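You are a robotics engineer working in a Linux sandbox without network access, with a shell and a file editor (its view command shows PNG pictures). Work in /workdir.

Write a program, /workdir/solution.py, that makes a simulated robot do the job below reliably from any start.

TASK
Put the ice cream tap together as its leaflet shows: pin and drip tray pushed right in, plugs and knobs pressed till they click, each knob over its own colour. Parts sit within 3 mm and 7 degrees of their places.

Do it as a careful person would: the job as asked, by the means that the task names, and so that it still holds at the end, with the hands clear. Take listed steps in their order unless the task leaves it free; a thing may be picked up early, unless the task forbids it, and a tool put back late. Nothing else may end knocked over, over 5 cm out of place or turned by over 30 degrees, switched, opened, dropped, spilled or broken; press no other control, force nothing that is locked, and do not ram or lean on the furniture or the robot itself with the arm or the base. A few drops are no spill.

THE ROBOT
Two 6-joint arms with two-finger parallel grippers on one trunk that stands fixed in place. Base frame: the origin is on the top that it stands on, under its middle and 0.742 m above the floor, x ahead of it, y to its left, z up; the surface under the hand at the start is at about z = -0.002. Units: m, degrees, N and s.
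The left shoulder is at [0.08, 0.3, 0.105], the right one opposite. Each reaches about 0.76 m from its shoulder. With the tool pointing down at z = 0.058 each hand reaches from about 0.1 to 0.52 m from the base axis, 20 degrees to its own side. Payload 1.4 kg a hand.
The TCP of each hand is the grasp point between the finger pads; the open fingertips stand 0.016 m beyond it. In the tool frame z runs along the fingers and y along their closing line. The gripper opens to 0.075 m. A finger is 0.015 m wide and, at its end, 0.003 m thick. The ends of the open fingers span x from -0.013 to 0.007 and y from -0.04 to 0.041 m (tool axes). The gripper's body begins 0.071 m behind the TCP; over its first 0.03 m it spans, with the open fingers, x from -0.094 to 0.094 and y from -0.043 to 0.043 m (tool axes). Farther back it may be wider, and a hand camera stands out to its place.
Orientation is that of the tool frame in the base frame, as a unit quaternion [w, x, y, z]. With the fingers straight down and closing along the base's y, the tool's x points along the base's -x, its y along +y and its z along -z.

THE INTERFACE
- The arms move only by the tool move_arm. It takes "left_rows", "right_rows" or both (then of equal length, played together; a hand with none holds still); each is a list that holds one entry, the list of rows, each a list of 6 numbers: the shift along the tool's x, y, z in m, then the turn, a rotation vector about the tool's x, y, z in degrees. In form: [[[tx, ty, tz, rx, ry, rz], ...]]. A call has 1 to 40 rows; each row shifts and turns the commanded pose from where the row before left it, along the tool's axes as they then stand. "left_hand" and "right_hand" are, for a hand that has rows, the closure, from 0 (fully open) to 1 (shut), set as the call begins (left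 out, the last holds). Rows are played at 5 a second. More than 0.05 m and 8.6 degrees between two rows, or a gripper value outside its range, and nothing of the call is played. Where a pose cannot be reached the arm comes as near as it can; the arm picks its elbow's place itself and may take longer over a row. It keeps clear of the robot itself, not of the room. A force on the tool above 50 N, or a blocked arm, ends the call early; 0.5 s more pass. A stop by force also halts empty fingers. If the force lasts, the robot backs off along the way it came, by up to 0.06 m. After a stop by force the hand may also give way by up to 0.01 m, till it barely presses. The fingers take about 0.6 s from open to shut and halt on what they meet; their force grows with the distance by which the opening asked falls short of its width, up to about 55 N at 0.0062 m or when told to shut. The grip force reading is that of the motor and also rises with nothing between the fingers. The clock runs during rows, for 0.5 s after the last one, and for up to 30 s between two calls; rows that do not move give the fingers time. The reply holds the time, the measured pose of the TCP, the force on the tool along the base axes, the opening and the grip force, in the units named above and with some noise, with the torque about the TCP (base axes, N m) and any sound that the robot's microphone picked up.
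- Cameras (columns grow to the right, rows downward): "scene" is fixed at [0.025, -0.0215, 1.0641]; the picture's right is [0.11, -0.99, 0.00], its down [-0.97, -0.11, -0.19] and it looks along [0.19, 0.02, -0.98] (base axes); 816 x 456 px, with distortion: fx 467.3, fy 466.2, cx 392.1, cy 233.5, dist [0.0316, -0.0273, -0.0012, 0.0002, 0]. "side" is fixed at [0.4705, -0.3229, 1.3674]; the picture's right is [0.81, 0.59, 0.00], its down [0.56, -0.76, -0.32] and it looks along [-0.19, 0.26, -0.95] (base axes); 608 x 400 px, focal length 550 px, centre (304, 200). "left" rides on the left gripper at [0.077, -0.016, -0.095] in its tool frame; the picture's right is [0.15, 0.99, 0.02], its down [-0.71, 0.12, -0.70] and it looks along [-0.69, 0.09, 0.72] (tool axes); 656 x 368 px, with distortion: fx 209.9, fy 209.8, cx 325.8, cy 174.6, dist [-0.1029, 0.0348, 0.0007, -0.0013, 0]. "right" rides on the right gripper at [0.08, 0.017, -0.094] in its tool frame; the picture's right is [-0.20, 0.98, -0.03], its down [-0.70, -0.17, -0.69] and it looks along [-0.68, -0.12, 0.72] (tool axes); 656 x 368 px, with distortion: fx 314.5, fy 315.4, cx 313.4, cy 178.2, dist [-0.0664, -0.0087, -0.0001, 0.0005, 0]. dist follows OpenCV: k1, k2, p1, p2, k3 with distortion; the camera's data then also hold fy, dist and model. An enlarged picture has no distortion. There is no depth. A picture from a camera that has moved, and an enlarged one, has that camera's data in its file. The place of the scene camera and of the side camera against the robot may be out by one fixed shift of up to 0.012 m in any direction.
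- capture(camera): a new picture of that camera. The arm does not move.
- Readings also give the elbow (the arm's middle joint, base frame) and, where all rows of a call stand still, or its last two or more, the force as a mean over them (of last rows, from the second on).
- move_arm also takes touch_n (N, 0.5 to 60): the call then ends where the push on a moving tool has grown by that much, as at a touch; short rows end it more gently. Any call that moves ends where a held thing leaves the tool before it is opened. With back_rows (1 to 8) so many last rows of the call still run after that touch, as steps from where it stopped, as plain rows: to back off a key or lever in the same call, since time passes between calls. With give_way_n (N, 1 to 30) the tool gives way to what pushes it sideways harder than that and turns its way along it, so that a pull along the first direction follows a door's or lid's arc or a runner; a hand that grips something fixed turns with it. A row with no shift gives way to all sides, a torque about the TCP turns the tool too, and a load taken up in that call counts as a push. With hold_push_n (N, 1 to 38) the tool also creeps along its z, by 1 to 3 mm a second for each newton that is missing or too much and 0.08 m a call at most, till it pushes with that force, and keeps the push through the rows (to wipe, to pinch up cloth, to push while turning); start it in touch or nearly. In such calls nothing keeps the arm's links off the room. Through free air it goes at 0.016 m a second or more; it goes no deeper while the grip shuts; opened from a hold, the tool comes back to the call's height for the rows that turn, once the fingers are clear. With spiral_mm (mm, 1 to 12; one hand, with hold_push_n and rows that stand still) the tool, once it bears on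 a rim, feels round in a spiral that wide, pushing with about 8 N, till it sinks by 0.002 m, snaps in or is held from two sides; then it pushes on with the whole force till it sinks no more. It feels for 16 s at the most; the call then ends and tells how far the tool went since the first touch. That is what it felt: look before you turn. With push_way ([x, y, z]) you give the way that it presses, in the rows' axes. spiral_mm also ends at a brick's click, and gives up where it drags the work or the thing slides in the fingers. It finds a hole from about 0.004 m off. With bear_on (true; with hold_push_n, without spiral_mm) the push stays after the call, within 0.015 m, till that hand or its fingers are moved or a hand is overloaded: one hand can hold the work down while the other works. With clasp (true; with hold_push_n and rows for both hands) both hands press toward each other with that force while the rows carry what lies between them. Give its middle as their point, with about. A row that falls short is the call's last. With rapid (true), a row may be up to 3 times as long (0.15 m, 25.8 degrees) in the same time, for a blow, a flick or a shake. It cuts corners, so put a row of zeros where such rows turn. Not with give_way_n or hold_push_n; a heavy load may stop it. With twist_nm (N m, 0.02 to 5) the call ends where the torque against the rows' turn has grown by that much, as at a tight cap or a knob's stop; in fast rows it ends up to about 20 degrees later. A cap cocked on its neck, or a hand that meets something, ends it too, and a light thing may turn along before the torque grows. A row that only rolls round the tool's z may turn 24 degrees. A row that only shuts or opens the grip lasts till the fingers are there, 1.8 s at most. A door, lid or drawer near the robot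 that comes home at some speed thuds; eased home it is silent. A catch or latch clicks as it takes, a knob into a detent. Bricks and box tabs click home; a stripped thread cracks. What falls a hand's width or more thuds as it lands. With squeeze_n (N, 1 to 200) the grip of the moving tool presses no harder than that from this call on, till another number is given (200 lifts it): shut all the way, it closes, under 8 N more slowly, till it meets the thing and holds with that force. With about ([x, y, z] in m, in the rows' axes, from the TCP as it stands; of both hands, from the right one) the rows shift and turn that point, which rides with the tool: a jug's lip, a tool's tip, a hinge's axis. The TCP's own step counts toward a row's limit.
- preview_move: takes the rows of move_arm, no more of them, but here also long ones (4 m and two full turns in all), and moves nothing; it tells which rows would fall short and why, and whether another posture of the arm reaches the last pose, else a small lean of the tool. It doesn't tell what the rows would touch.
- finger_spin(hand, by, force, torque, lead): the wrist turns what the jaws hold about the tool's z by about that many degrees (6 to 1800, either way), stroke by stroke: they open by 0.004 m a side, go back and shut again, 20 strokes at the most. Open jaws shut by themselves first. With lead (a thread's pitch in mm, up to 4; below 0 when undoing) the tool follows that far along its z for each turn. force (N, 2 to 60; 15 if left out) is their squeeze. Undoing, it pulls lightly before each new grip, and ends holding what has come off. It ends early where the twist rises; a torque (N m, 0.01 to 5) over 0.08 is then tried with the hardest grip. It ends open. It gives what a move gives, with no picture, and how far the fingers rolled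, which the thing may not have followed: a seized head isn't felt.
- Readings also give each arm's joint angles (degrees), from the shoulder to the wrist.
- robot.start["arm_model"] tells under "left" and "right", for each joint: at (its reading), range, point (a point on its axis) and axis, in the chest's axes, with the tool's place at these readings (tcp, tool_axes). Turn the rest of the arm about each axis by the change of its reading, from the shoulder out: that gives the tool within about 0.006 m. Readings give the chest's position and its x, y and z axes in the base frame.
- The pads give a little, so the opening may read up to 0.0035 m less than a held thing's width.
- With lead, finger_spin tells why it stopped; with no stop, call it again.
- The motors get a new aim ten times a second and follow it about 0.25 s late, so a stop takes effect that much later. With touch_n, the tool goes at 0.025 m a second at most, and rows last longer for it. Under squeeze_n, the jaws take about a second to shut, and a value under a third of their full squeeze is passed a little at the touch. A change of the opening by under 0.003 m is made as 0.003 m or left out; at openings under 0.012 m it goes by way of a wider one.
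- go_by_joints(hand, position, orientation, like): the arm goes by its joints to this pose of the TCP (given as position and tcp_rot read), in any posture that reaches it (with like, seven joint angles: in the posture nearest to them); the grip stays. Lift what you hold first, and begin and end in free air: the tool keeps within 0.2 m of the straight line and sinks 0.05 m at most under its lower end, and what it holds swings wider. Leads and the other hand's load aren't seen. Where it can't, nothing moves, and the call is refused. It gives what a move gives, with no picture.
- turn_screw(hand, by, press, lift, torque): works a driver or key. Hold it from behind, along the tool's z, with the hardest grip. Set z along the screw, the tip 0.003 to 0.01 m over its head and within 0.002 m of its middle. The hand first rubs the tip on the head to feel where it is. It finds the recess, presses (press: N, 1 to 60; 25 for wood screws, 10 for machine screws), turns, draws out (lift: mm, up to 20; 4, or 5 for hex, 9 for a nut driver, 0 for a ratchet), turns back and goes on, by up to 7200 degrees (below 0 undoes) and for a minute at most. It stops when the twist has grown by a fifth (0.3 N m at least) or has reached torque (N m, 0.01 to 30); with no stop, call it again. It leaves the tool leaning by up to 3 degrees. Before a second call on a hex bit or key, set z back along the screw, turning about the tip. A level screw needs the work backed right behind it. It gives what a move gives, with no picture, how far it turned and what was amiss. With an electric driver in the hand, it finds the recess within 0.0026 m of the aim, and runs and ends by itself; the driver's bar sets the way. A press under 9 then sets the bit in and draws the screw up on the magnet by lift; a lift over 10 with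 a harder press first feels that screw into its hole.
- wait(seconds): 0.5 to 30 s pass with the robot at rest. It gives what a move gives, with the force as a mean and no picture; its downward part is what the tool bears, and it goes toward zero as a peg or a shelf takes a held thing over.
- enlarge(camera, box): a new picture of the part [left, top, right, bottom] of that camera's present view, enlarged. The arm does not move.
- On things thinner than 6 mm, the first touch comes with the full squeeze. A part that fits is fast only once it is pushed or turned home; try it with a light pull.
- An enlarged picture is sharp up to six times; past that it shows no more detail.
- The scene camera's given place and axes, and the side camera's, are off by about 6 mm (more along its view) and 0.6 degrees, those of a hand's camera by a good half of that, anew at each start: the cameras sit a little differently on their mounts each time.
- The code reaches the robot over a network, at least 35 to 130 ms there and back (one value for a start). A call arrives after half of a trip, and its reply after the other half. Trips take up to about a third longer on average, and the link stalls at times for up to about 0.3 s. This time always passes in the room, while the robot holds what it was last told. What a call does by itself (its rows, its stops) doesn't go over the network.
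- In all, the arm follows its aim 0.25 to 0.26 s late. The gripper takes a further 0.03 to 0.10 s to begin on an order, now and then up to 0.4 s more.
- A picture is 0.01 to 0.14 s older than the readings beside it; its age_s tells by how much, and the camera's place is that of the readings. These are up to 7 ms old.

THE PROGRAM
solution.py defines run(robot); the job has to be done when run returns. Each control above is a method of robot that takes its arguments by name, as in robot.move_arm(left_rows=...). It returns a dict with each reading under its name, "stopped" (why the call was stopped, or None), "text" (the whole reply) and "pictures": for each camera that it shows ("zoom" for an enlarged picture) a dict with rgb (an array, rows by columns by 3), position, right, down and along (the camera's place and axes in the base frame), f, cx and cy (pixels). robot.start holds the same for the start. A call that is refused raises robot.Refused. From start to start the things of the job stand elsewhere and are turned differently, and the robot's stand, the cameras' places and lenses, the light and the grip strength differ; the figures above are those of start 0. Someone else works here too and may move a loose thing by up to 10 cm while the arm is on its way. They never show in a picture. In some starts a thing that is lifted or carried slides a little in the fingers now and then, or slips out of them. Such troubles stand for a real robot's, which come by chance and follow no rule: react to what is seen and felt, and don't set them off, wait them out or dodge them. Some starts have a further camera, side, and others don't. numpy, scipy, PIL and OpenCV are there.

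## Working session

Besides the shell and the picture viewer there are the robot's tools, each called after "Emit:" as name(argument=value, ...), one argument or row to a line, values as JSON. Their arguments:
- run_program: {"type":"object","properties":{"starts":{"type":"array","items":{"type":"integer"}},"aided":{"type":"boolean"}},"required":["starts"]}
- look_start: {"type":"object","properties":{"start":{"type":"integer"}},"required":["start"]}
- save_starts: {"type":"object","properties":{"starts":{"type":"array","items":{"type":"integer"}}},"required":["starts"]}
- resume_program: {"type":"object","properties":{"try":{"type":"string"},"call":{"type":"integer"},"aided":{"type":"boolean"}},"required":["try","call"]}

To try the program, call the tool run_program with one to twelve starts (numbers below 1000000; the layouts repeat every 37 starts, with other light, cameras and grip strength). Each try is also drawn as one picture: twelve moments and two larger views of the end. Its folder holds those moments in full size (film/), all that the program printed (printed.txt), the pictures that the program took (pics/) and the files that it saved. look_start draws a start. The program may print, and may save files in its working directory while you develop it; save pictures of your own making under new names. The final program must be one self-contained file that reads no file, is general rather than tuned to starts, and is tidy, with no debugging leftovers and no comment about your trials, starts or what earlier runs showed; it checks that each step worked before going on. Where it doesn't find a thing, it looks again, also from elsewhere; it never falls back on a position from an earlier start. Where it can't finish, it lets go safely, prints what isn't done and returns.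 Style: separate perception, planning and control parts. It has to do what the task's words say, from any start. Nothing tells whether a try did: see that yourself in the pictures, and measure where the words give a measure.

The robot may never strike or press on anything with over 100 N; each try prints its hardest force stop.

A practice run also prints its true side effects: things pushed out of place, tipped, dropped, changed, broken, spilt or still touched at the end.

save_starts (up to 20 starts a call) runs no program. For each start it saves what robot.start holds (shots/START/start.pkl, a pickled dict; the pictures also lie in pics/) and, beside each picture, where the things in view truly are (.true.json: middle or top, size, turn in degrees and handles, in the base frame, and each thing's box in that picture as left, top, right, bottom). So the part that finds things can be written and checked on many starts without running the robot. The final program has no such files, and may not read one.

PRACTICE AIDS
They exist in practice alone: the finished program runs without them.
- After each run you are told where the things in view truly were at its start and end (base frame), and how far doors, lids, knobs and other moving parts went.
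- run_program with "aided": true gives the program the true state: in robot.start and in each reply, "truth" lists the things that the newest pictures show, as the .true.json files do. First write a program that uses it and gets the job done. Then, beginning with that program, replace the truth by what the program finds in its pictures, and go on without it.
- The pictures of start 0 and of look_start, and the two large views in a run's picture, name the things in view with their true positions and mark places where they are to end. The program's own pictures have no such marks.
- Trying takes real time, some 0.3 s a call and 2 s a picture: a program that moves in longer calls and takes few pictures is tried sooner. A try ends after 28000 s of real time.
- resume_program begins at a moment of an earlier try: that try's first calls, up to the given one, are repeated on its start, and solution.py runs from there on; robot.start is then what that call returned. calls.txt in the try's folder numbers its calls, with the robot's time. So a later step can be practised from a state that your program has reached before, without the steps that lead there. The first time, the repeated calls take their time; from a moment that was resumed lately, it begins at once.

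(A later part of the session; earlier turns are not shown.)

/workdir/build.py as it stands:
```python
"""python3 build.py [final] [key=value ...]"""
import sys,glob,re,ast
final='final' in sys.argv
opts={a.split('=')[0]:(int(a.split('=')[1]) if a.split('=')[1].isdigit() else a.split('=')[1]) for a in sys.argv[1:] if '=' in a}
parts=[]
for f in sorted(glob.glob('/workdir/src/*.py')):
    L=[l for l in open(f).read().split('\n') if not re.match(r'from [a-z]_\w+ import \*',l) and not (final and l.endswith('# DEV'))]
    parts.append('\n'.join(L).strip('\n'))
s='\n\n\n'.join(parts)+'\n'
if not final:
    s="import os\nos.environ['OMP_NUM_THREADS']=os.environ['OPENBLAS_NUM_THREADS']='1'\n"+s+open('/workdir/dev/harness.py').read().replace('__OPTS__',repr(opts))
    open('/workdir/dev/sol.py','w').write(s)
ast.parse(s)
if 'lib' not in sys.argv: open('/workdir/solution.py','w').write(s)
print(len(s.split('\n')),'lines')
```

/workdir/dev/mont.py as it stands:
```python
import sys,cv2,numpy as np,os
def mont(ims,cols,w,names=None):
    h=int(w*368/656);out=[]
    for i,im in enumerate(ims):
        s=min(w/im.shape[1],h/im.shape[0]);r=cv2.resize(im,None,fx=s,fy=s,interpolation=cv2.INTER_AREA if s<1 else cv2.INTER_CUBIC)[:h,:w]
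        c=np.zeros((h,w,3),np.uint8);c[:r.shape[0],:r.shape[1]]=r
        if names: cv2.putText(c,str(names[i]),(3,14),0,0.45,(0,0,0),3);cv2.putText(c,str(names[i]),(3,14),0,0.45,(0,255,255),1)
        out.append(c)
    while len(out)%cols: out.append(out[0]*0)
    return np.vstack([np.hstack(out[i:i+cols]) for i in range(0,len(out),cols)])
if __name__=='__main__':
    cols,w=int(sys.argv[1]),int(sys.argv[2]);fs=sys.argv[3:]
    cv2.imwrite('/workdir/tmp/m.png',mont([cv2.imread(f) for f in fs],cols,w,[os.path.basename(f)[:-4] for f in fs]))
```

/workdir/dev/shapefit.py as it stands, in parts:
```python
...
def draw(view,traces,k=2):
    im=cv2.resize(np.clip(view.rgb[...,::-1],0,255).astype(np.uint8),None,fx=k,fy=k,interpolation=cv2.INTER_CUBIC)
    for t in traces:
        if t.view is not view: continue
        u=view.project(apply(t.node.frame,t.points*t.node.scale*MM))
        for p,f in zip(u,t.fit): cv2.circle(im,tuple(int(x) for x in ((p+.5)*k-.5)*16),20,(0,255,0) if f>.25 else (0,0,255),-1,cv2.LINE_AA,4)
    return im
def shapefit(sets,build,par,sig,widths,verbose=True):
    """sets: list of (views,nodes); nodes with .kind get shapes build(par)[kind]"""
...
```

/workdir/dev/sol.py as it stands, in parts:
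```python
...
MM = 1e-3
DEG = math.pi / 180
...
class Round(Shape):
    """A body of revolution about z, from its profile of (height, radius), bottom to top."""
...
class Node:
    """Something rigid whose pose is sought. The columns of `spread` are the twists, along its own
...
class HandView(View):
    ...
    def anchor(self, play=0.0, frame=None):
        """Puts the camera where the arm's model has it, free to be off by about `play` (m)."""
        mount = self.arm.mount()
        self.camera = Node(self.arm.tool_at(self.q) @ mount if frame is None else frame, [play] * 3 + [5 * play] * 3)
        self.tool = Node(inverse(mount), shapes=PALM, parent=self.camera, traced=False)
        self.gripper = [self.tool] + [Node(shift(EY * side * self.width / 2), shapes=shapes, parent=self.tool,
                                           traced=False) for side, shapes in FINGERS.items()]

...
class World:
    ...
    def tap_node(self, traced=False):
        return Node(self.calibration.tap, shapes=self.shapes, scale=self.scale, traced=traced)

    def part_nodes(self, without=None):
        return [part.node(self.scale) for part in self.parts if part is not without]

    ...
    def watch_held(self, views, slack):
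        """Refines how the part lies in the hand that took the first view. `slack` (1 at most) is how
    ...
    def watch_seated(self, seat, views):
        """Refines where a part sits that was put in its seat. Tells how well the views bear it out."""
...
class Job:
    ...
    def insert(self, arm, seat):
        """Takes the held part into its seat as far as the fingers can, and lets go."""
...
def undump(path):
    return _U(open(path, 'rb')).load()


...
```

```bash
cd /workdir && cat src/j_job.py
```

```text
from i_control import *

# ======================================================================================
# Control: both arms at the job
# ======================================================================================

# Postures of the left arm that sweep the table, but for the first joint, and that joint's angles.
SWEEPS = (((-20, 14, 84, 20, 90), (12, -15, -42, -69)), ((8, -14, 84, -20, -90), (-50, -25, 0, 25, 50)))


def box_around(points, margin):
    return np.concatenate([point + corners([-margin] * 3, [margin] * 3) for point in np.reshape(points, (-1, 3))])


class Job:
    def __init__(self, robot):
        self.world = World(robot.start)
        self.drivers = {arm: Driver(robot, self.world, arm) for arm in self.world.arms}
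        self.steps, self.surveys = [], 0

    # Getting about

    def space_for(self, arm, postures=()):
        other = self.world.other(arm)
        return Space(self.world).beside(other, [other.q, *postures], other.width, load_of(other, self.world.scale))

    def travel(self, arm, goal, width=None, ahead=(), make_way=True):
        """Takes an arm to a posture. The other arm makes way for that and for the postures ahead."""
        driver, load = self.drivers[arm], load_of(arm, self.world.scale)
        space, breadth = self.space_for(arm), arm.width if width is None else width
        path = space.route(arm, arm.q, goal, breadth, load)
        if path is None or space.from_other_arm(*balls_of(arm, np.vstack([path[1:], *ahead]), breadth, load)).min() < 0.005:
            return make_way and self.park(self.world.other(arm)) and self.travel(arm, goal, width, ahead, False)
        path = path + (driver.aimed - arm.q) * np.maximum(1 - np.arange(len(path)) / min(4, len(path) - 1), 0)[:, None]
        rising = len(space.climb(arm, arm.q, breadth, load))
        if width is not None and rising > 1 and abs(width - arm.width) > 3 * MM:
            driver.follow(path[1:rising])
            path = path[rising - 1:]
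        driver.follow(path[1:], width)
        log('travel', arm.hand, len(path), (goal / DEG).round(), 'lack', ((goal - arm.q) / DEG).round(1))  # DEV
        if np.abs(goal - arm.q).max() > 8 * DEG:
            raise Setback('the %s arm did not get where it was sent' % arm.hand)
        return True

    def park(self, arm):
        return self.travel(arm, PARK * arm.mirror, make_way=False)

    def reach(self, arm, tools, width=None):
        """Takes an arm to the first of some tool poses, with room for the others."""
        postures = arm.joints_for(np.array(tools))[0]
        if not self.travel(arm, postures[0], width, postures[1:]):
            raise Setback('no free way for the %s arm' % arm.hand)
        return postures

    def face(self, arm, points, dislike, without=None, postures=None):
        """Takes an arm's camera to where it sees these points, clear of the other arm's postures.
        Gives the line of sight, or None."""
        world = self.world
        space = Space(world) if postures is None else self.space_for(arm, postures)
        blockers = world.blockers(without) + (world.overview.blockers[1:] if world.overview else [])
        for posture in plan_looks(space, arm, points, blockers, dislike):
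            if self.travel(arm, posture, make_way=postures is None):
                return unit(points.mean(0) - (arm.tool @ arm.mount())[:3, 3])
        return None

    # Looking the bench over

    def survey(self):
        """Finds the tap, the loose parts and what else stands about. Each time it looks from new places."""
        world, views = self.world, []
        turn = (0, 9, -9, 5, -5)[self.surveys % 5]
        for arm in world.arms:
            for rest, firsts in SWEEPS:
                for first in firsts:
                    if self.travel(arm, np.array([first + turn, *rest]) * DEG * arm.mirror, 0.075):
                        views.append(self.drivers[arm].look())
            self.park(arm)
        if not self.surveys:
            world.learn_cameras(views)
        self.surveys += 1
        first_time = world.overview is None
        if first_time and not world.find_tap(views):
            raise Setback('the tap is not in sight')
        close = [view for arm in world.arms for view in self.circle_tap(arm, 3 if first_time else 1)]
        if first_time:
            world.find_tap(close)
        if world.track_tap(views + close, 6 * MM) < 2:
            raise Setback('the tap is not in sight')
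        log('cal', world.calibration.state[:5], *[(arm.errors / Arm.SPREAD).round(1) for arm in world.arms])  # DEV
        if not world.flavours and not world.read_labels(views + close):
            raise Setback('the labels cannot be read')
        dump('survey', (world, views + close))  # DEV
        world.take_stock(views + close)
        log('stock', [(part.kind.name[:5], round(part.support, 2)) for part in world.parts])  # DEV
        self.clear_doubts()
        show_map(world)  # DEV

    def circle_tap(self, arm, count):
        """Views of what is behind the tap, of its front, and of its top."""
        top = [(x, y, TOP + 2) for x in (-10, 50) for y in (-75, 75)]
        behind = [(x, y, 25) for x in (85, 115) for y in (-100, -35, 35, 100)] + [(20, y, 25) for y in (-125, 125)]
        front = [(FRONT - 3, y, TOP - 25) for y in ROWS]
        sights, views = [], []
        for points, dip in ((behind + top, 70), (front + top, 35), (top, 50))[:count]:
            sight = self.face(arm, self.world.on_tap(points), unlike(sights, dip * DEG))
            if sight is not None:
                sights.append(sight)
                views.append(self.drivers[arm].look())
        self.park(arm)
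        return views

    def inspect(self, kind, place, expected=None):
        """Looks closely, from two sides, for a part at a place."""
        world, sights, views = self.world, [], []
        points = apply(expected.frame, kind.cover * world.scale * MM) if expected else box_around(place + 0.02 * EZ, 0.015)
        for arm in sorted(world.arms, key=lambda arm: norm(arm.kinematics.base - place)):
            while len(views) < 2:
                sight = self.face(arm, points, unlike(sights, 48 * DEG), expected)
                if sight is None:
                    break
                sights.append(sight)
                views.append(self.drivers[arm].look(points, 0.022 if expected else min(kind.radius, 100) * MM))
        return world.recognise(kind, views, place, 0.02, expected) if views else None

    def clear_doubts(self):
        """Inspects the parts that the wide views leave unsure, and the leads for those still missing."""
        world = self.world
        for part in [part for kind in STOCK for part in world.loose(kind) if part.support < 0.5]:
            seen = self.inspect(part.kind, part.middle(world.scale), part)
            world.parts = [other for other in world.parts if other is not part] + [seen] * bool(seen)
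            world.draw_map()
        for kind in STOCK:
            known = world.explained(8 * MM)
            leads = [place for place in world.overview.leads(kind) if not known[cell_of(place)]] if world.missing(kind) else []
            leads = [place for place in leads if min(norm(place - arm.kinematics.base) for arm in world.arms) < 0.65]
            for place in sorted(leads[:8], key=lambda place: norm(place - world.calibration.tap[:3, 3]))[:4]:
                seen = self.inspect(kind, place) if world.missing(kind) else None
                if seen and not world.explained(0)[cell_of(seen.middle(world.scale))]:
                    world.parts.append(seen)
                    world.draw_map()

    # Taking parts up and putting them down

    def pick(self, transfer):
        """Takes a part off the table. Gives False where it lies otherwise than the plan had it."""
        world, part, arm = self.world, transfer.part, transfer.arm
        driver, kind, planned = self.drivers[arm], part.kind, part.frame @ transfer.grasp
        points, width = apply(part.frame, kind.cover * world.scale * MM), opening(kind, world.scale)
        peek = plan_peek(Space(world), arm, backed_off(planned, HOVER), points, width)
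        self.reach(arm, [peek, backed_off(planned, HOVER), planned], width)
        seen = world.recognise(kind, [driver.look(points, 0.02)], part.middle(world.scale), 0.015, part)
        if seen is None:
            raise Setback('the %s is not where it was' % kind.name)
        part.frame, part.rest = seen.frame, seen.rest
        tool = min(part.frame @ kind.turns @ transfer.grasp, key=lambda option: norm(option - planned))
        if norm((tool - planned)[:3, 3]) > 8 * MM or norm(twist_between(planned, tool)[3:]) > 14 * DEG \
                or arm.joints_for(tool)[1] < 0:
            return False
        driver.nudge(backed_off(tool, HOVER))
        driver.settle(backed_off(tool, HOVER), 2.5 * MM, tries=2)
        driver.glide(tool, 0.015)
        miss = driver.settle(tool, 1.2 * MM, tries=3)
        driver.grip(0.0)
        log('picked', kind.name, 'miss %.1f width %.1f' % (miss / MM, arm.width / MM))  # DEV
        in_hand = inverse(arm.tool) @ part.frame
        grip = inverse(part.frame) @ tool @ PINCH
        part.in_hand, arm.held = shift(-EY * (in_hand @ grip)[1, 3]) @ in_hand, part
        self.check_grip(arm)
        driver.nudge(backed_off(tool, HOVER))
        self.check_grip(arm)
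        world.watch_held([driver.look(part.skin(world.scale), 0.012)], 1.0)
        return True

    def check_grip(self, arm):
        kind = arm.held.kind
        if not -5 < arm.width / MM - kind.width * self.world.scale < 3.5:
            raise Setback('the %s is not in the fingers as it should be' % kind.name)

    def let_go(self, arm, lag, margin):
        driver, part = self.drivers[arm], arm.held
        driver.relax(lag / 2)
        part.in_hand, arm.held = None, None
        driver.grip(opening(part.kind, self.world.scale, margin))
        driver.glide(backed_off(arm.tool, 0.02), 0.008)

    def put_down(self, arm, frame):
        world, driver, part = self.world, self.drivers[arm], arm.held
        grasps = (part.kind.turns @ inverse(part.in_hand))[None]
        costs = table_costs(Space(world), arm, part.kind, shift(2 * MM * EZ) @ frame, grasps, world.scale)[0]
        if np.isinf(costs.min()):
            raise Setback('the %s cannot be put down as it is held' % part.kind.name)
        tool = frame @ grasps[0, costs.argmin()]
        self.reach(arm, [backed_off(tool, HOVER), tool])
        self.check_grip(arm)
        above = shift(8 * MM * EZ) @ tool
        driver.glide(above, 0.018)
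        driver.settle(above, 1.2 * MM, tries=3)
        lag = driver.aimed - arm.q
        driver.feed(above, -EZ, np.array([3, 6, 8, 8.5]) * MM, 6)
        self.let_go(arm, lag, 10)

    # Seating

    def post_witness(self, arm, postures, points, part):
        """Brings the other arm's camera to where it sees these points from another side."""
        own_sight = unit(points.mean(0) - (arm.tool_at(postures[-1]) @ arm.mount())[:3, 3])
        return self.face(self.world.other(arm), points, unlike([own_sight], 30 * DEG), part, postures) is not None

    def views_of(self, arm, points, witnessed):
        """Views of some points at the tap, first from this arm; the calibration learns from them."""
        views = [self.drivers[looker].look(points, 0.04)
                 for looker in [arm] + [self.world.other(arm)] * witnessed]
        self.world.calibration.loosen_tap(0.15 * MM)
        if not self.world.track_tap(views, blockers=views[0].gripper):
            raise Setback('the tap is not where it was')
        return views

    def insert(self, arm, seat):
        """Takes the held part into its seat as far as the fingers can, and lets go."""
        world, driver, part = self.world, self.drivers[arm], arm.held
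        size = world.scale * MM
        costs = seat_costs(world, Space(world), arm, seat, part.kind.turns @ inverse(part.in_hand))
        if np.isinf(costs.min()):
            raise Setback('the %s cannot be seated as it is held' % part.kind.name)
        part.in_hand = part.in_hand @ inverse(part.kind.turns[costs.argmin()])

        def tool_at(short):
            lift = 0.7 * MM * (part.kind in (LEVER, TRAY)) + 6 * MM * (short > seat.entry + 8 and not seat.way[2])
            return shift(EZ * lift) @ world.seat_frame(seat, short) @ inverse(part.in_hand)

        def observe(slack):
            self.check_grip(arm)
            shown = apply(part.frame, np.array([seat.lead, part.kind.middle, seat.tail]) * size)
            support = world.watch_held(self.views_of(arm, np.vstack([shown, mouth]), witnessed), slack)
            log('offset', np.array(world.offset(seat, part)) / [1, 1, DEG])  # DEV
            if support < 0.3:
                raise Setback('the %s is not seen in the fingers' % part.kind.name)
            return world.offset(seat, part)

        postures = self.reach(arm, [tool_at(short) for short in (seat.entry + STANDOFF, seat.release, seat.entry)])
        mouth = apply(world.seat_frame(seat, seat.entry + 2), seat.lead * size)
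        near = part.kind.cover[np.linalg.norm(part.kind.cover - seat.lead, axis=1) < 45]
        points = np.vstack([apply(world.seat_frame(seat, seat.entry + 3), near * size), [mouth] * 5])
        witnessed = self.post_witness(arm, postures, points, part)
        observe(1.0)
        for _ in range(4):
            start = seat.entry + 3
            driver.glide(tool_at(start), 0.007)
            for _ in range(3):
                miss = driver.settle(tool_at(start), 0.6 * MM, apply(part.in_hand, seat.lead * size), 5)
                log('settled %.1f' % (miss / MM))  # DEV
                before = part.frame
                observe(0.2)
                if norm(apply(before, seat.lead * size) - apply(part.frame, seat.lead * size)) < 1.0 * MM:
                    break
            lag, length = driver.aimed - arm.q, start - seat.release + 0.5
            marks = [mark for mark in (2, 4, 6, 8.5, 11.5, 15, *range(19, 200, 5)) if mark < length - 1] + [length] * 2
            driver.feed(tool_at(start), world.way(seat), np.array(marks) * size)
            driver.relax(lag)
            short, beside, turned = observe(0.6)
            if short < seat.caught and beside < 3 and turned < 10 * DEG:
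                part.seat, seat.part, seat.done = seat, part, short < 1.2 and not seat.clicks
                self.let_go(arm, lag, 6)
                return
            driver.glide(shift(-world.way(seat) * (start + 4 - short) * size) @ arm.tool, 0.006)
            observe(0.6)
        raise Setback('the %s does not go in' % part.kind.name)

    def push_home(self, seat):
        """Pushes a part with shut fingers till it is home, and has clicked where it should."""
        world, part = self.world, seat.part
        size, way = world.scale * MM, world.way(seat)

        def tail():
            return apply(part.frame, seat.tail * size)

        planned, short = tail(), max(world.offset(seat, part)[0], 0)
        arm, touch = plan_push(world, part, planned, way, short * size)
        if arm is None:
            raise Setback('there is no room to push the %s' % part.kind.name)
        driver = self.drivers[arm]
        postures = self.reach(arm, [shift(way * ahead) @ touch for ahead in (-0.015, short * size, -0.015)], 0.0)
        witnessed = self.post_witness(arm, postures, box_around(planned + way * (short * size + 0.005), 0.008), part)
        clicked = False
        for force in (36, 0):
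            world.watch_seated(seat, self.views_of(arm, [tail(), tail() + way * (short * size + 0.02)], witnessed))
            short = world.offset(seat, part)[0]
            if not force:
                break
            start = shift(tail() - planned - way * 0.005) @ touch
            driver.glide(start, 0.006)
            driver.settle(start, 1.0 * MM, tries=3)
            lag, free = driver.aimed - arm.q, arm.force
            driver.feed(start, way, np.arange(3, short + 25, 3) * MM, 5)
            for push in np.arange(6, force + 1, 5):
                reached = (arm.tool - start)[:3, 3] @ way
                clicked |= 'click' in driver.bear(arm.joints_for(shift(way * reached) @ start)[0] + lag, way * push)['text']
                log('  press', push, arm.force - free, ((arm.tool - start)[:3, 3] / MM).round(1), (twist_between(start, arm.tool)[3:] / DEG).round(1))  # DEV
                if clicked or (push > 12 and not seat.clicks):
                    break
            driver.relax(lag)
            driver.glide(shift(-way * 0.016) @ arm.tool, 0.009)
        seat.done = True

    def fill(self, seats):
        """Fills one of these seats, the one farthest from where its parts lie."""
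        world = self.world
        lying = [part.frame[:3, 3] for seat in seats for part in world.loose(seat.kind)]
        seats = sorted(seats, key=lambda seat: -sum(norm(world.on_tap(seat.place) - place) for place in lying))
        seats = [seat for seat in seats if world.loose(seat.kind)]
        if not seats:
            raise Setback('a part is not in sight')
        seats = [seat for seat in seats if seat.kind is seats[0].kind]
        for attempt in range(7):
            transfers = plan_transfers(world, seats, 2.5 + 0.5 * attempt)
            if not transfers:
                break
            transfer = min(transfers, key=lambda option: seats.index(option.seat))
            log('transfer', transfer.part.kind.name, transfer.seat.place, transfer.arm.hand, round(transfer.cost, 1), 'lean', round(math.atan2(-transfer.grasp[2, 0], -transfer.grasp[2, 2]) / DEG), transfer.stopover is not None and transfer.stopover[:3, 3])  # DEV
            if not self.pick(transfer):
                continue
            if transfer.stopover is None:
                return self.insert(transfer.arm, transfer.seat)
            self.put_down(transfer.arm, transfer.stopover)
        raise Setback('the %s cannot be brought to its seat' % seats[0].kind.name)

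    def begin(self):
        for arm, driver in self.drivers.items():
            raised = pose(tool_axes(0, 15 * DEG), arm.read[:3, 3] + [-0.085, 0, 0.07])
            driver.send([blend(arm.read, raised, share) for share in (0.2, 0.5, 0.8, 1)])
            driver.follow([PARK * arm.mirror])

    def work(self):
        if not self.steps:
            self.begin()
            self.survey()
            self.steps = leaflet_steps(self.world.flavours)
        for step in self.steps:
            while not all(seat.done for seat in step):
                checkpoint(self)  # DEV
                waiting = [seat for seat in step if seat.part and not seat.done]
                if waiting:
                    self.push_home(waiting[0])
                else:
                    self.fill([seat for seat in step if not seat.part])


def run(robot):
    Job(robot).work()
```

```bash
cd /workdir && ls runs | tail -20 && ls runs/010_start0 runs/010_start0/dbg && grep -v "feed\|  tap \|travel" runs/010_start0/dbg/log.txt | cut -c1-220 | head -60; df -h /workdir | tail -1
```

```text
006_start2
007_start0
007_start7
008_start0
008_start1
008_start14
008_start16
008_start17
008_start19
008_start2
008_start3
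008_start5
008_start7
008_start8
008_start9
009_start0
010_start0
010_start1
010_start5
010_start7
runs/010_start0:
calls.txt
dbg
film
film.png
pics
printed.txt
solution.py

runs/010_start0/dbg:
0056_ck.pkl
0056_map.png
0056_survey.pkl
0058_rec.jpg
0058_recognise.pkl
0066_held.jpg
0066_watch_held.pkl
0070_held.jpg
0070_watch_held.pkl
0078_held.jpg
0078_watch_held.pkl
0097_held.jpg
0097_watch_held.pkl
0102_ck.pkl
0107_seated.jpg
0107_watch_seated.pkl
0124_ck.pkl
0124_seated.jpg
0124_watch_seated.pkl
0126_rec.jpg
0126_recognise.pkl
0134_held.jpg
0134_watch_held.pkl
0139_held.jpg
0139_watch_held.pkl
0148_held.jpg
0148_watch_held.pkl
0167_held.jpg
0167_watch_held.pkl
0179_held.jpg
0179_watch_held.pkl
0187_held.jpg
0187_watch_held.pkl
0194_held.jpg
0194_watch_held.pkl
0201_held.jpg
0201_watch_held.pkl
0220_held.jpg
0220_watch_held.pkl
0232_held.jpg
0232_watch_held.pkl
0240_held.jpg
0240_watch_held.pkl
0259_held.jpg
0259_watch_held.pkl
0271_held.jpg
0271_watch_held.pkl
0279_held.jpg
0279_watch_held.pkl
0298_held.jpg
0298_watch_held.pkl
0310_held.jpg
0310_watch_held.pkl
calls.txt
joints.txt
log.txt
[56 129s] cal [ 0.393  0.015 -0.004  0.179  0.987] [-0.4  0.5 -0.1 -0.7  0.   0.8 -0.  -0.1  0.  -0.1  0.3  0.1  0.   0.1 -0.3  0.3  0.8  0.4 -0.2 -0.2 -0.1  0.1 -1.5 -0.2 -0.4 -0.7 -0.9  0.2  0.1  0.7] [-0.5 -0.  -0.1 -
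[56 129s] stock [('drip ', 0.52), ('valve', 0.77), ('valve', 0.73), ('valve', 0.72), ('plug', 0.81), ('plug', 0.81), ('vanil', 0.72), ('berry', 0.73), ('cocoa', 0.82), ('pin', 0.6), ('lever', 0.63), ('lever', 0.61), ('le
[56 129s] CHECKPOINT real 134 cpu 28 pics 24
[56 129s] transfer valve [  0.  -55.   62.6] right 0.9 lean 30 False
[58 157s] recognise valve 0.73 0 [ 0.334 -0.135  0.039] (0.73, array([-0.7,  1.5,  0.2, -0.1,  0.1, -2.2]))
[64 166s] picked valve miss 0.6 width 24.5
[66 168s] held 0.55 109 [-0.1  0.2  0.3  0.2 -0.1 -0.1]
[70 179s] held 0.49 150 [-0.2 -0.2  0.4 -0.2  0.2  0.1]
[70 179s] offset [58.103  2.76   1.803]
[76 187s] settled 1.8
[78 187s] held 0.48 150 [ 0.1 -0.  -0.2 -0.1  0.   0. ]
[78 187s] offset [57.074  1.006  0.289]
[97 206s] held 0.41 56 [ 0.2  0.  -0.1 -0.2 -0.4  0.1]
[97 206s] offset [2.13  0.725 0.465]
[102 214s] CHECKPOINT real 216 cpu 34 pics 32
[107 222s] seated 0.72 79 [0.012 0.898 0.365]
[117 233s]   press 6 [-2.3 -2.8  1.6] [-1.1 -1.9 -4.4] [ 0.3 -0.  -0.2]
[118 235s]   press 11 [0.8 0.7 9.6] [-1.2 -2.2 -5.3] [ 0.3  0.2 -0. ]
[119 236s]   press 16 [ 1.  -0.6 12.4] [-1.8 -3.1 -6.4] [ 0.5  0.6 -0.1]
[124 240s] seated 0.73 82 [0.023 0.937 0.427]
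[124 240s] CHECKPOINT real 242 cpu 37 pics 36
[124 240s] transfer valve [ 0.   0.  62.6] right 1.2 lean 40 False
[126 246s] recognise valve 0.64 0 [0.163 0.194 0.039] (0.64, array([-1.5,  3.5,  0.9, -0.1,  0.1,  2.9]))
[132 255s] picked valve miss 0.5 width 24.5
[134 257s] held 0.55 103 [-1.4 -0.4  1.3 -0.8  3.7  0.7]
[139 275s] held 0.41 160 [ 3.2  0.5 -2.3  0.4 -3.3 -0.5]
[139 275s] offset [58.28   5.826  2.206]
[146 284s] settled 1.5
[148 284s] held 0.45 157 [ 0.7 -0.  -0.3  0.2 -0.8 -0.2]
[148 284s] offset [52.997  1.09   0.636]
[167 304s] held 0.41 76 [-2.3 -0.4  0.5 -0.7  4.5  0.5]
[167 304s] offset [2.982 4.597 4.373]
[179 316s] held 0.43 160 [ 1.7  0.3 -0.3  0.7 -3.7 -0.6]
[179 316s] offset [59.283  0.597  0.707]
[185 324s] settled 0.7
[187 324s] held 0.43 158 [ 0.3 -0.   0.1  0.1 -0.5 -0.1]
[187 324s] offset [55.082  0.949  0.578]
[192 330s] settled 0.5
[194 330s] held 0.42 160 [ 0.5  0.6 -0.8  0.  -0.1 -0. ]
[194 330s] offset [55.716  2.184  0.241]
[199 337s] settled 0.8
[201 337s] held 0.44 158 [-0.1 -0.1  0.2 -0.  -0.1 -0.3]
[201 337s] offset [54.614  0.897  0.187]
[220 357s] held 0.35 70 [-1.8 -0.1  0.5 -0.2  3.5  0.1]
[220 357s] offset [-0.145  3.957  3.584]
[232 369s] held 0.43 156 [ 1.3 -0.4  0.2  0.1 -3.3 -0.2]
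[232 369s] offset [57.757  3.587  0.956]
[238 377s] settled 4.2
[240 377s] held 0.44 163 [-0.3 -0.1 -0.  -0.1  0.2  0.1]
[240 377s] offset [59.497  0.26   0.377]
[259 397s] held 0.39 70 [-1.1  0.1  0.2 -0.2  3.2  0.2]
[259 397s] offset [-0.04   3.332  3.156]
[271 409s] held 0.43 160 [ 1.2  0.  -0.   0.2 -3.1 -0.2]
[271 409s] offset [56.895  0.36   0.112]
[277 417s] settled 1.7
[279 417s] held 0.45 157 [ 0.5  0.1 -0.3  0.1 -0.8 -0. ]
[279 417s] offset [52.922  0.693  0.723]
[298 436s] held 0.36 74 [-2.1 -0.2  0.4 -0.5  4.4  0.4]
[298 436s] offset [0.775 4.267 4.347]
[310 448s] held 0.44 164 [ 1.6  0.1 -0.3  0.4 -3.9 -0.4]
/dev/vda        252G  3.2G   79G   4% /
```

View /workdir/start0/pics/000_scene.png

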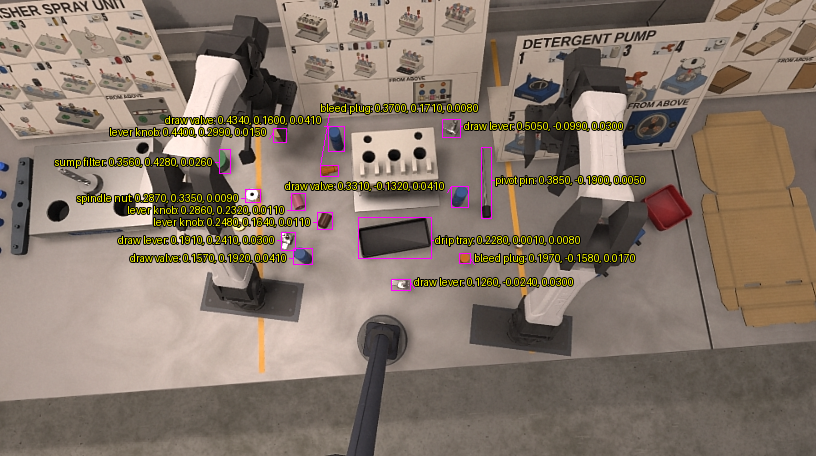

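```bash
cd /workdir && cat dev/m.py && python3 dev/m.py 420 1500 runs/010_start0/dbg/0139_held.jpg runs/010_start0/dbg/0148_held.jpg runs/010_start0/dbg/0167_held.jpg && sed -n '/^\[148 /,/^\[167 /p' runs/010_start0/dbg/log.txt | cut -c1-150
```

```text
import sys,cv2,numpy as np,os
# m.py height maxwidth files
h,W=int(sys.argv[1]),int(sys.argv[2]);rows=[[]];x=0
if os.path.exists('/workdir/tmp/m.png'): os.remove('/workdir/tmp/m.png')
for f in sys.argv[3:]:
    im=cv2.imread(f);s=min(h/im.shape[0],W/im.shape[1]);im=cv2.resize(im,(int(im.shape[1]*s),int(im.shape[0]*s)),interpolation=cv2.INTER_AREA);im=np.pad(im,((0,h-im.shape[0]),(0,0),(0,0)))
    n=(f.split('start')[1].split('/')[0]+':' if 'start' in f else '')+os.path.basename(f)[:-4]
    cv2.putText(im,n,(3,14),0,0.45,(0,0,0),3);cv2.putText(im,n,(3,14),0,0.45,(0,255,255),1)
    if x+im.shape[1]>W: rows.append([]);x=0
    rows[-1].append(im);x+=im.shape[1]
rows=[np.hstack(r) for r in rows];w=max(r.shape[1] for r in rows)
cv2.imwrite('/workdir/tmp/m.png',np.vstack([np.pad(r,((0,0),(0,w-r.shape[1]),(0,0))) for r in rows]))
[148 284s]   tap right 0.83 117 [-0.   0.6 -0.1  0.1  0.1  0.1]
[148 284s]   tap left 0.85 266 [ 0.2  0.1 -0.   0.  -0.  -0. ]
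[148 284s] held 0.45 157 [ 0.7 -0.  -0.3  0.2 -0.8 -0.2]
[148 284s] offset [52.997  1.09   0.636]
[149 287s]   feed 2.0 reached 2.7 push -6.2 behind -0.8 off [ 0.9 -0.5 -0.8  0.3 -0.3 -0.3]
[150 288s]   feed 3.9 reached 1.4 push -5.2 behind 1.7 off [ 0.8  0.9 -0.7 -0.2 -0.2 -0.1]
[151 289s]   feed 5.9 reached 1.3 push -1.6 behind 4.8 off [ 0.4  0.7 -0.4 -0.3 -0.2 -0.1]
[152 290s]   feed 8.4 reached 1.8 push -2.1 behind 8.0 off [-0.5  0.2  0.4 -0.5 -0.3  0.2]
[153 291s]   feed 11.3 reached 4.6 push -0.4 behind 9.7 off [-0.1  0.3  0.1 -0.3  0.   0.2]
[154 292s]   feed 14.8 reached 13.5 push 0.1 behind 5.9 off [-0.1 -0.1  0.1  0.2  0.2  0. ]
[155 293s]   feed 18.7 reached 18.4 push -0.1 behind 6.3 off [-0.   0.2  0.   0.2  0.3 -0.1]
[156 294s]   feed 23.7 reached 27.4 push -0.9 behind 2.6 off [-0.4  0.5  0.3  0.3  0.4 -0.1]
[157 295s]   feed 28.6 reached 30.2 push -0.9 behind 0.9 off [-0.2 -1.   0.2  0.2  0.  -0.1]
[158 296s]   feed 33.5 reached 32.8 push -1.1 behind 1.6 off [-0.1 -0.4  0.1 -0.   0.1 -0.1]
[159 297s]   feed 38.5 reached 37.9 push -1.0 behind 2.1 off [ 0.2 -0.4 -0.2 -0.2 -0.3  0.3]
[160 298s]   feed 43.4 reached 42.9 push -1.0 behind 2.5 off [ 0.4 -0.3 -0.3 -0.2 -0.2  0.2]
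[161 300s]   feed 48.3 reached 44.1 push -1.0 behind 6.7 off [ 0.  -0.4 -0.  -0.1 -0.2  0.3]
[162 300s]   feed 53.2 reached 48.5 push -2.1 behind 9.7 off [ 0.1  0.2 -0.1 -0.2 -0.3  0.2]
[163 302s]   feed 54.7 reached 52.6 push -1.3 behind 7.9 off [ 0.3 -0.2 -0.2 -0.1 -0.2  0.2]
[164 303s]   feed 54.7 reached 52.7 push -3.2 behind 7.8 off [ 0.5  0.3 -0.5 -0.1 -0.2  0. ]
[167 304s]   tap right 0.75 304 [ 0.5  0.2 -0.6  0.1  0.1 -0. ]
```

View /workdir/tmp/m.png

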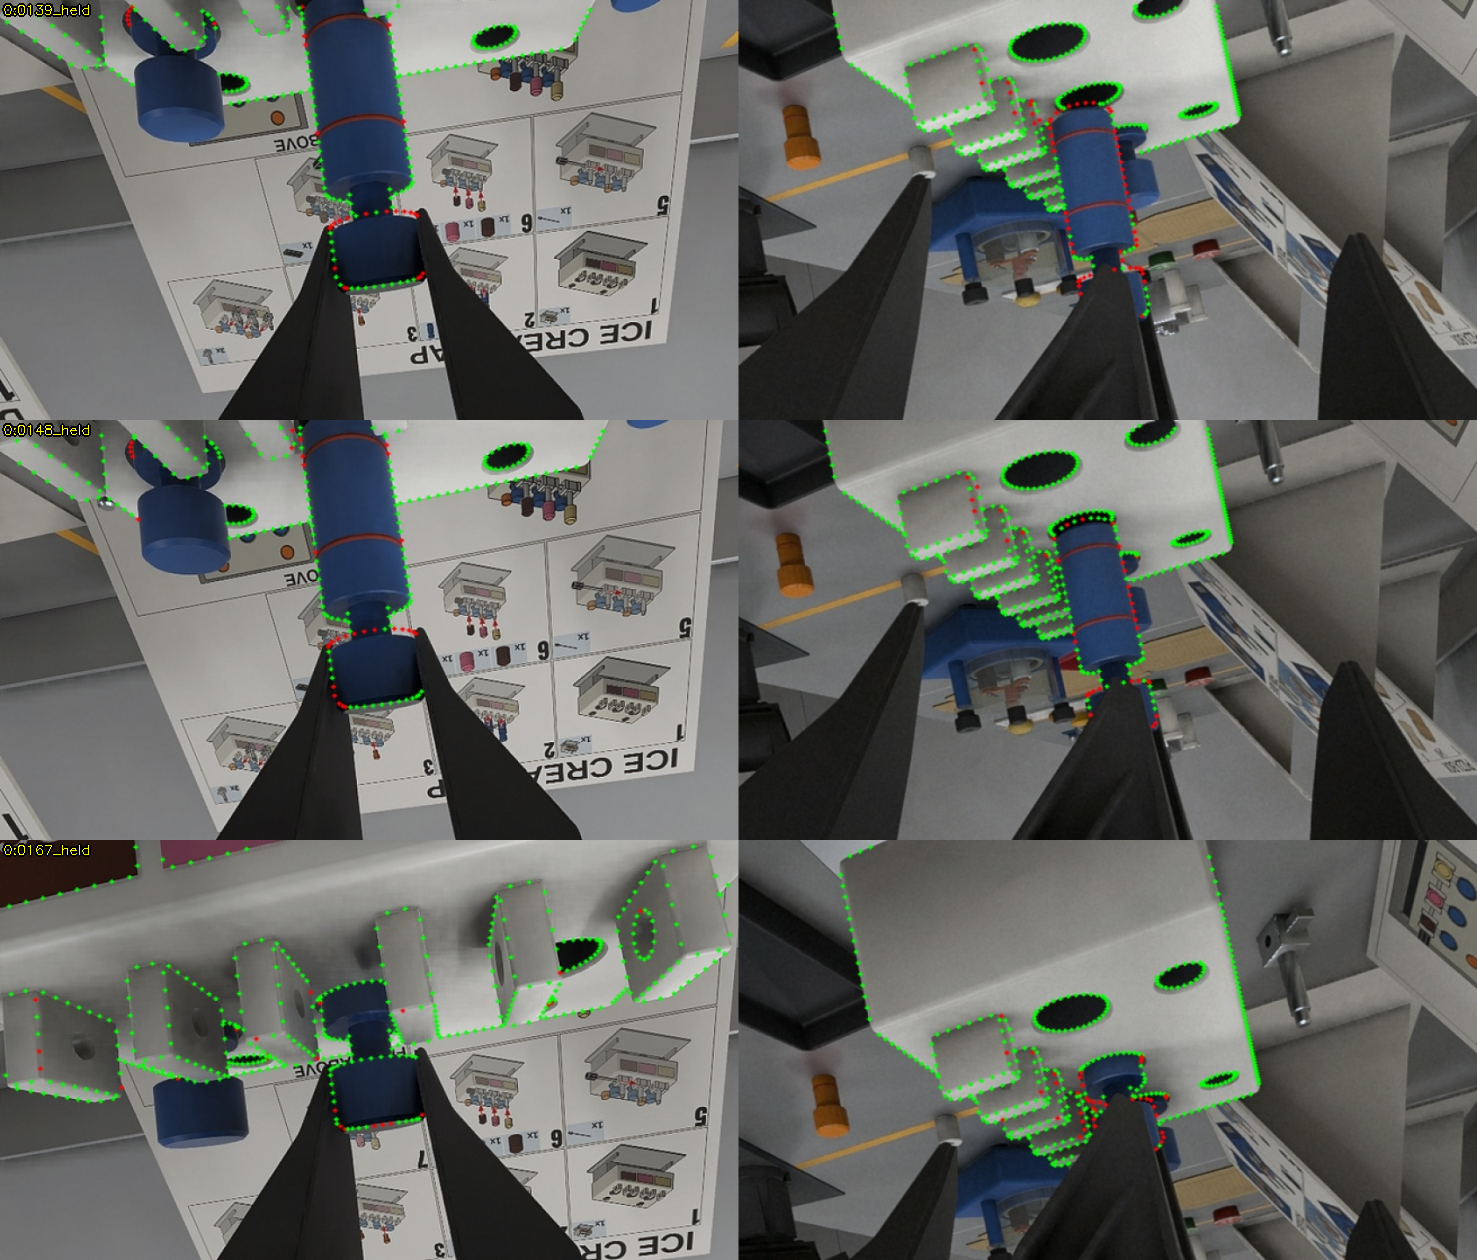

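```bash
cd /workdir && cat dev/shapefit.py dev/off.py; cat runs/010_start0/printed.txt | head -30
```

```text
import sys;sys.path.insert(0,'/workdir/dev')
from basic import *
from d_fit import *
from mont import mont
def campose(p):
    R=np.array([p['right'],p['down'],p['along']]).T;u,_,v=np.linalg.svd(R);return pose(u@v,p['position'])
def draw(view,traces,k=2):
    im=cv2.resize(np.clip(view.rgb[...,::-1],0,255).astype(np.uint8),None,fx=k,fy=k,interpolation=cv2.INTER_CUBIC)
    for t in traces:
        if t.view is not view: continue
        u=view.project(apply(t.node.frame,t.points*t.node.scale*MM))
        for p,f in zip(u,t.fit): cv2.circle(im,tuple(int(x) for x in ((p+.5)*k-.5)*16),20,(0,255,0) if f>.25 else (0,0,255),-1,cv2.LINE_AA,4)
    return im
def shapefit(sets,build,par,sig,widths,verbose=True):
    """sets: list of (views,nodes); nodes with .kind get shapes build(par)[kind]"""
    par=dict(par);p0=dict(par);names=[k for k in sig if sig[k]>0]
    free=[]
    for views,nodes in sets:
        for node in list(nodes)+[v.camera for v in views]: free+=[n for n in node.lineage() if len(n.state) and n not in free]
    ends=np.cumsum([len(names)]+[len(n.state) for n in free]);span={n:slice(a,b) for n,a,b in zip(free,ends,ends[1:])}
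    for width in widths:
        S=build(par);Sd=[build({**par,k:par[k]+1e-4}) for k in names]
        N=np.eye(ends[-1]);b=-np.concatenate([[(par[k]-p0[k])/sig[k] for k in names]]+[n.state for n in free]);alltr=[]
        for views,nodes in sets:
            for n in nodes:
                if hasattr(n,'kind'): n.shapes=S[n.kind]
            for v in views:
                for n in nodes:
                    if not n.traced: continue
                    t=Trace(v,n,nodes,3*width)
                    if not len(t.points): continue
                    alltr.append(t);w,g,m,wt=t.measure(width);rows=np.zeros((len(m),ends[-1]))
                    for sign,chain in ((1,n.lineage()),(-1,v.camera.lineage())):
                        for c in chain:
                            if c in span: rows[:,span[c]]+=sign*c.pull(w,g,c is n and sign>0)
                    if hasattr(n,'kind'):
                        base=[s.edges(t.own_eye,t.step)[0] for s in n.shapes];key=[pickle.dumps(s) for s in n.shapes]
                        for j,k in enumerate(names):
                            d=[]
                            for s,b0,k0 in zip(Sd[j][n.kind],base,key):
                                e=b0 if pickle.dumps(s)==k0 else s.edges(t.own_eye,t.step)[0]
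                                d.append(np.clip((e-b0)/1e-4,-5,5) if e.shape==b0.shape else 0*b0)
                            rows[:,j]=(np.concatenate(d)[t.index]@n.frame[:3,:3].T*g).sum(1)*n.scale*MM*sig[k]
                    N+=(rows.T*wt)@rows;b+=(rows.T*wt)@m
        x=np.linalg.solve(N,b)
        for j,k in enumerate(names): par[k]+=x[j]*sig[k]
        for n in free: n.state=n.state+x[span[n]]
    C=np.linalg.inv(N)
    for n in free: n.covariance=n.spread@C[span[n],span[n]]@n.spread.T
    if verbose: print(', '.join(f"{k}={par[k]:.2f}" for k in par));print('sd',', '.join(f"{k}={np.sqrt(C[j,j])*sig[k]:.2f}" for j,k in enumerate(names)),'| fit',np.mean(np.concatenate([t.fit for t in alltr])))
    return par,alltr
def white_of(p):
    x=p['rgb'].reshape(-1,3).astype(float);x=x[(x.min(1)>70)&(x.max(1)<245)];w=np.median(x/x.mean(1,keepdims=True),0);return w
def dark_blobs(rgb):
    g=rgb.mean(2);out=[]
    m=(g<0.35*np.percentile(g,80)).astype(np.uint8)
    for c in cv2.findContours(m,cv2.RETR_EXTERNAL,cv2.CHAIN_APPROX_NONE)[0]:
        a=cv2.contourArea(c)
        if a<40 or len(c)<10: continue
        e=cv2.fitEllipse(c)
        if abs(a/(np.pi*e[1][0]*e[1][1]/4)-1)<.03 and a/cv2.contourArea(cv2.convexHull(c))>.95: out.append((*e[0],max(e[1])))
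    return np.array(out).reshape(-1,3)
def undist(p):
    K=np.array([[p['f'],0,p['cx']-.5],[0,p['fy'],p['cy']-.5],[0,0,1]]);K2=K.copy();K2[1,1]=p['f'];q=dict(p);q['rgb']=cv2.undistort(p['rgb'],K,np.array(p['dist'],float),None,K2);return q
import sys,json,glob;sys.path.insert(0,'/workdir/dev')
from shapefit import *
from e_calibration import *
def load(s,verbose=False):
    st,D=pickle.load(open(f'/workdir/runs/00{8 if s else 7}_start{s}/data.pkl','rb'))
    arms={h:Arm(h,st) for h in HANDS};cal=Calibration(list(arms.values()));views=[]
    for d in D:
        if d['tag']!='survey' or abs(d['q'][5])<1: continue
        for h,a in arms.items(): a.q=d['Q'][h];a.width=d['W'][h]
        views.append(HandView(arms[d['cam']],d))
    for a in arms.values():
        vs=[v for v in views if v.arm is a];a.white=colour_cast(vs)
        for v in vs: v.rgb/=a.white.astype(np.float32)
        cal.set_bracket(a,find_bracket(a,vs))
    S=[];shapes=tap_shapes()
    for i,v in enumerate(views):
        v.anchor();F=spot_tap(v,0,1)
        if F is None: continue
        v.anchor(.02);tap=Node(F,shapes=shapes);fit([v],[tap]+v.gripper,5*MM,.4*MM)
        if verbose: print(i,round(tap.support,2),tap.points,end='; ')
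        if tap.support>.33: S.append(v.sighting(tap));cal.state[[0,1,3]]=*F[:2,3],heading(F[:3,0])
    x,P=cal.state.copy(),cal.covariance.copy();cal.absorb(S,6)
    S=[]
    for i,v in enumerate(views):
        v.anchor(.005);tap=Node(cal.tap,shapes=shapes,scale=cal.scale);fit([v],[tap]+v.gripper,5*MM,.4*MM)
        if tap.support>.4 and tap.points>60: S.append(v.sighting(tap))
    cal.state[:]=x;cal.covariance=P;cal.absorb(S,6)
    if verbose:
        print('\n',s,len(S),'tap',cal.state[:3],round(cal.state[3]/DEG,1),round(cal.scale,3))
        for a in arms.values(): e=a.errors;print('   ',(e[:6]/DEG).round(1),(e[12:18]/DEG).round(2),(e[18:21]/MM).round(1),(e[21:24]/DEG).round(1),(e[24:27]/MM).round(1),(e[27:]/DEG).round(1))
    for v in views: v.anchor()
    return st,arms,cal,views
if __name__=='__main__':
    for s in sys.argv[1:]:
        t=time.time();o=load(int(s),True)
        for v in o[3]: v.rgb=v.rgb.astype(np.float16)
        pickle.dump(o,open(f'/workdir/tmp/sv{s}.pkl','wb'))
    print(time.time()-t)
def truth(s):
    T={}
    for f in glob.glob(f'/workdir/shots/{s}/pics/*.true.json'):
        j=json.load(open(f))
        for t in (j['things'] if isinstance(j,dict) else j): T[t['name'],tuple(t['centre'])]=t
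    return list(T.values())
3, in run
    Job(robot).work()
    ~~~~~~~~~~~~~~~^^
  File "solution.py", line 2299, in work
    self.fill([seat for seat in step if not seat.part])
    ~~~~~~~~~^^^^^^^^^^^^^^^^^^^^^^^^^^^^^^^^^^^^^^^^^^
  File "solution.py", line 2277, in fill
    return self.insert(transfer.arm, transfer.seat)
           ~~~~~~~~~~~^^^^^^^^^^^^^^^^^^^^^^^^^^^^^
  File "solution.py", line 2221, in insert
    raise Setback('the %s does not go in' % part.kind.name)
<run_path>.Setback: the valve does not go in
```

```bash
cd /workdir && cat > dev/sf.py <<'EOF'
import sys;sys.path.insert(0,'/workdir/dev')
from sol import *
import sol,glob
src=open('/workdir/dev/shapefit.py').read()
exec(src[src.index('def draw'):src.index('def white_of')])
def held_set(f,tag='P'):
    w,a,k=undump(f);views=a[0];arm=views[0].arm;part=arm.held
    w.watch_held(*a)
    for v in views: v.anchor(.7*MM)
    n=Node(part.frame,[3*MM]*3+[5*DEG]*3,part.kind.shapes,w.scale);n.kind=tag
    return views,[n,w.tap_node(True)]+w.part_nodes(part)+views[0].gripper
def seated_set(f,tag='P'):
    w,a,k=undump(f);seat,views=a;part=seat.part
    w.watch_seated(*a)
    for v in views: v.anchor(.7*MM)
    n=Node(part.frame,[3*MM]*3+[5*DEG]*3,part.kind.shapes,w.scale);n.kind=tag
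    return views,[n,w.tap_node(True)]+w.part_nodes(part)+views[0].gripper
EOF
cat > tmp/v.py <<'EOF'
import sys;sys.path.insert(0,'/workdir/dev')
from sf import *
sol.log=lambda *a:None
fs=[]
for s in (0,5,7):
    fs+=[f for f in sorted(glob.glob(f'/workdir/runs/010_start{s}/dbg/*watch_held.pkl'))[:9]]
sets=[]
for f in fs:
    w,a,k=undump(f)
    if len(a[0])==2: sets.append(held_set(f))
print(len(sets))
def build(p):
    return {'P':[Round([(0,p['r']-p['c0r']),(p['c0'],p['r']),(p['z1'],p['r']),(p['z1'],p['rn']),(p['z2'],p['rn']),(p['z2'],p['rh']),(p['z3']-p['c3'],p['rh']),(p['z3'],p['rh']-p['c3r'])],'blue')]}
par=dict(r=13,c0=1.5,c0r=1.5,z1=57.7,rn=6,z2=68.6,rh=13,z3=86,c3=1.8,c3r=1.8)
par,tr=shapefit(sets,build,par,{k:1.5 for k in par},[1.2*MM,1*MM,.7*MM,.5*MM,.3*MM,.3*MM,.25*MM])
ims=[cv2.resize(draw(v,tr,1),(600,340)) for vs,_ in sets[:6] for v in vs]
cv2.imwrite('/workdir/tmp/m.png',np.vstack([np.hstack(ims[i:i+3]) for i in range(0,12,3)]))
EOF
python3 build.py lib && python3 tmp/v.py
```

```text
2434 lines
18
r=12.84, c0=1.83, c0r=2.28, z1=56.34, rn=5.84, z2=68.90, rh=12.89, z3=84.85, c3=1.72, c3r=-0.05
sd r=0.04, c0=0.35, c0r=0.44, z1=0.32, rn=0.10, z2=0.33, rh=0.09, z3=0.35, c3=1.49, c3r=0.19 | fit 0.7044483481531383
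```

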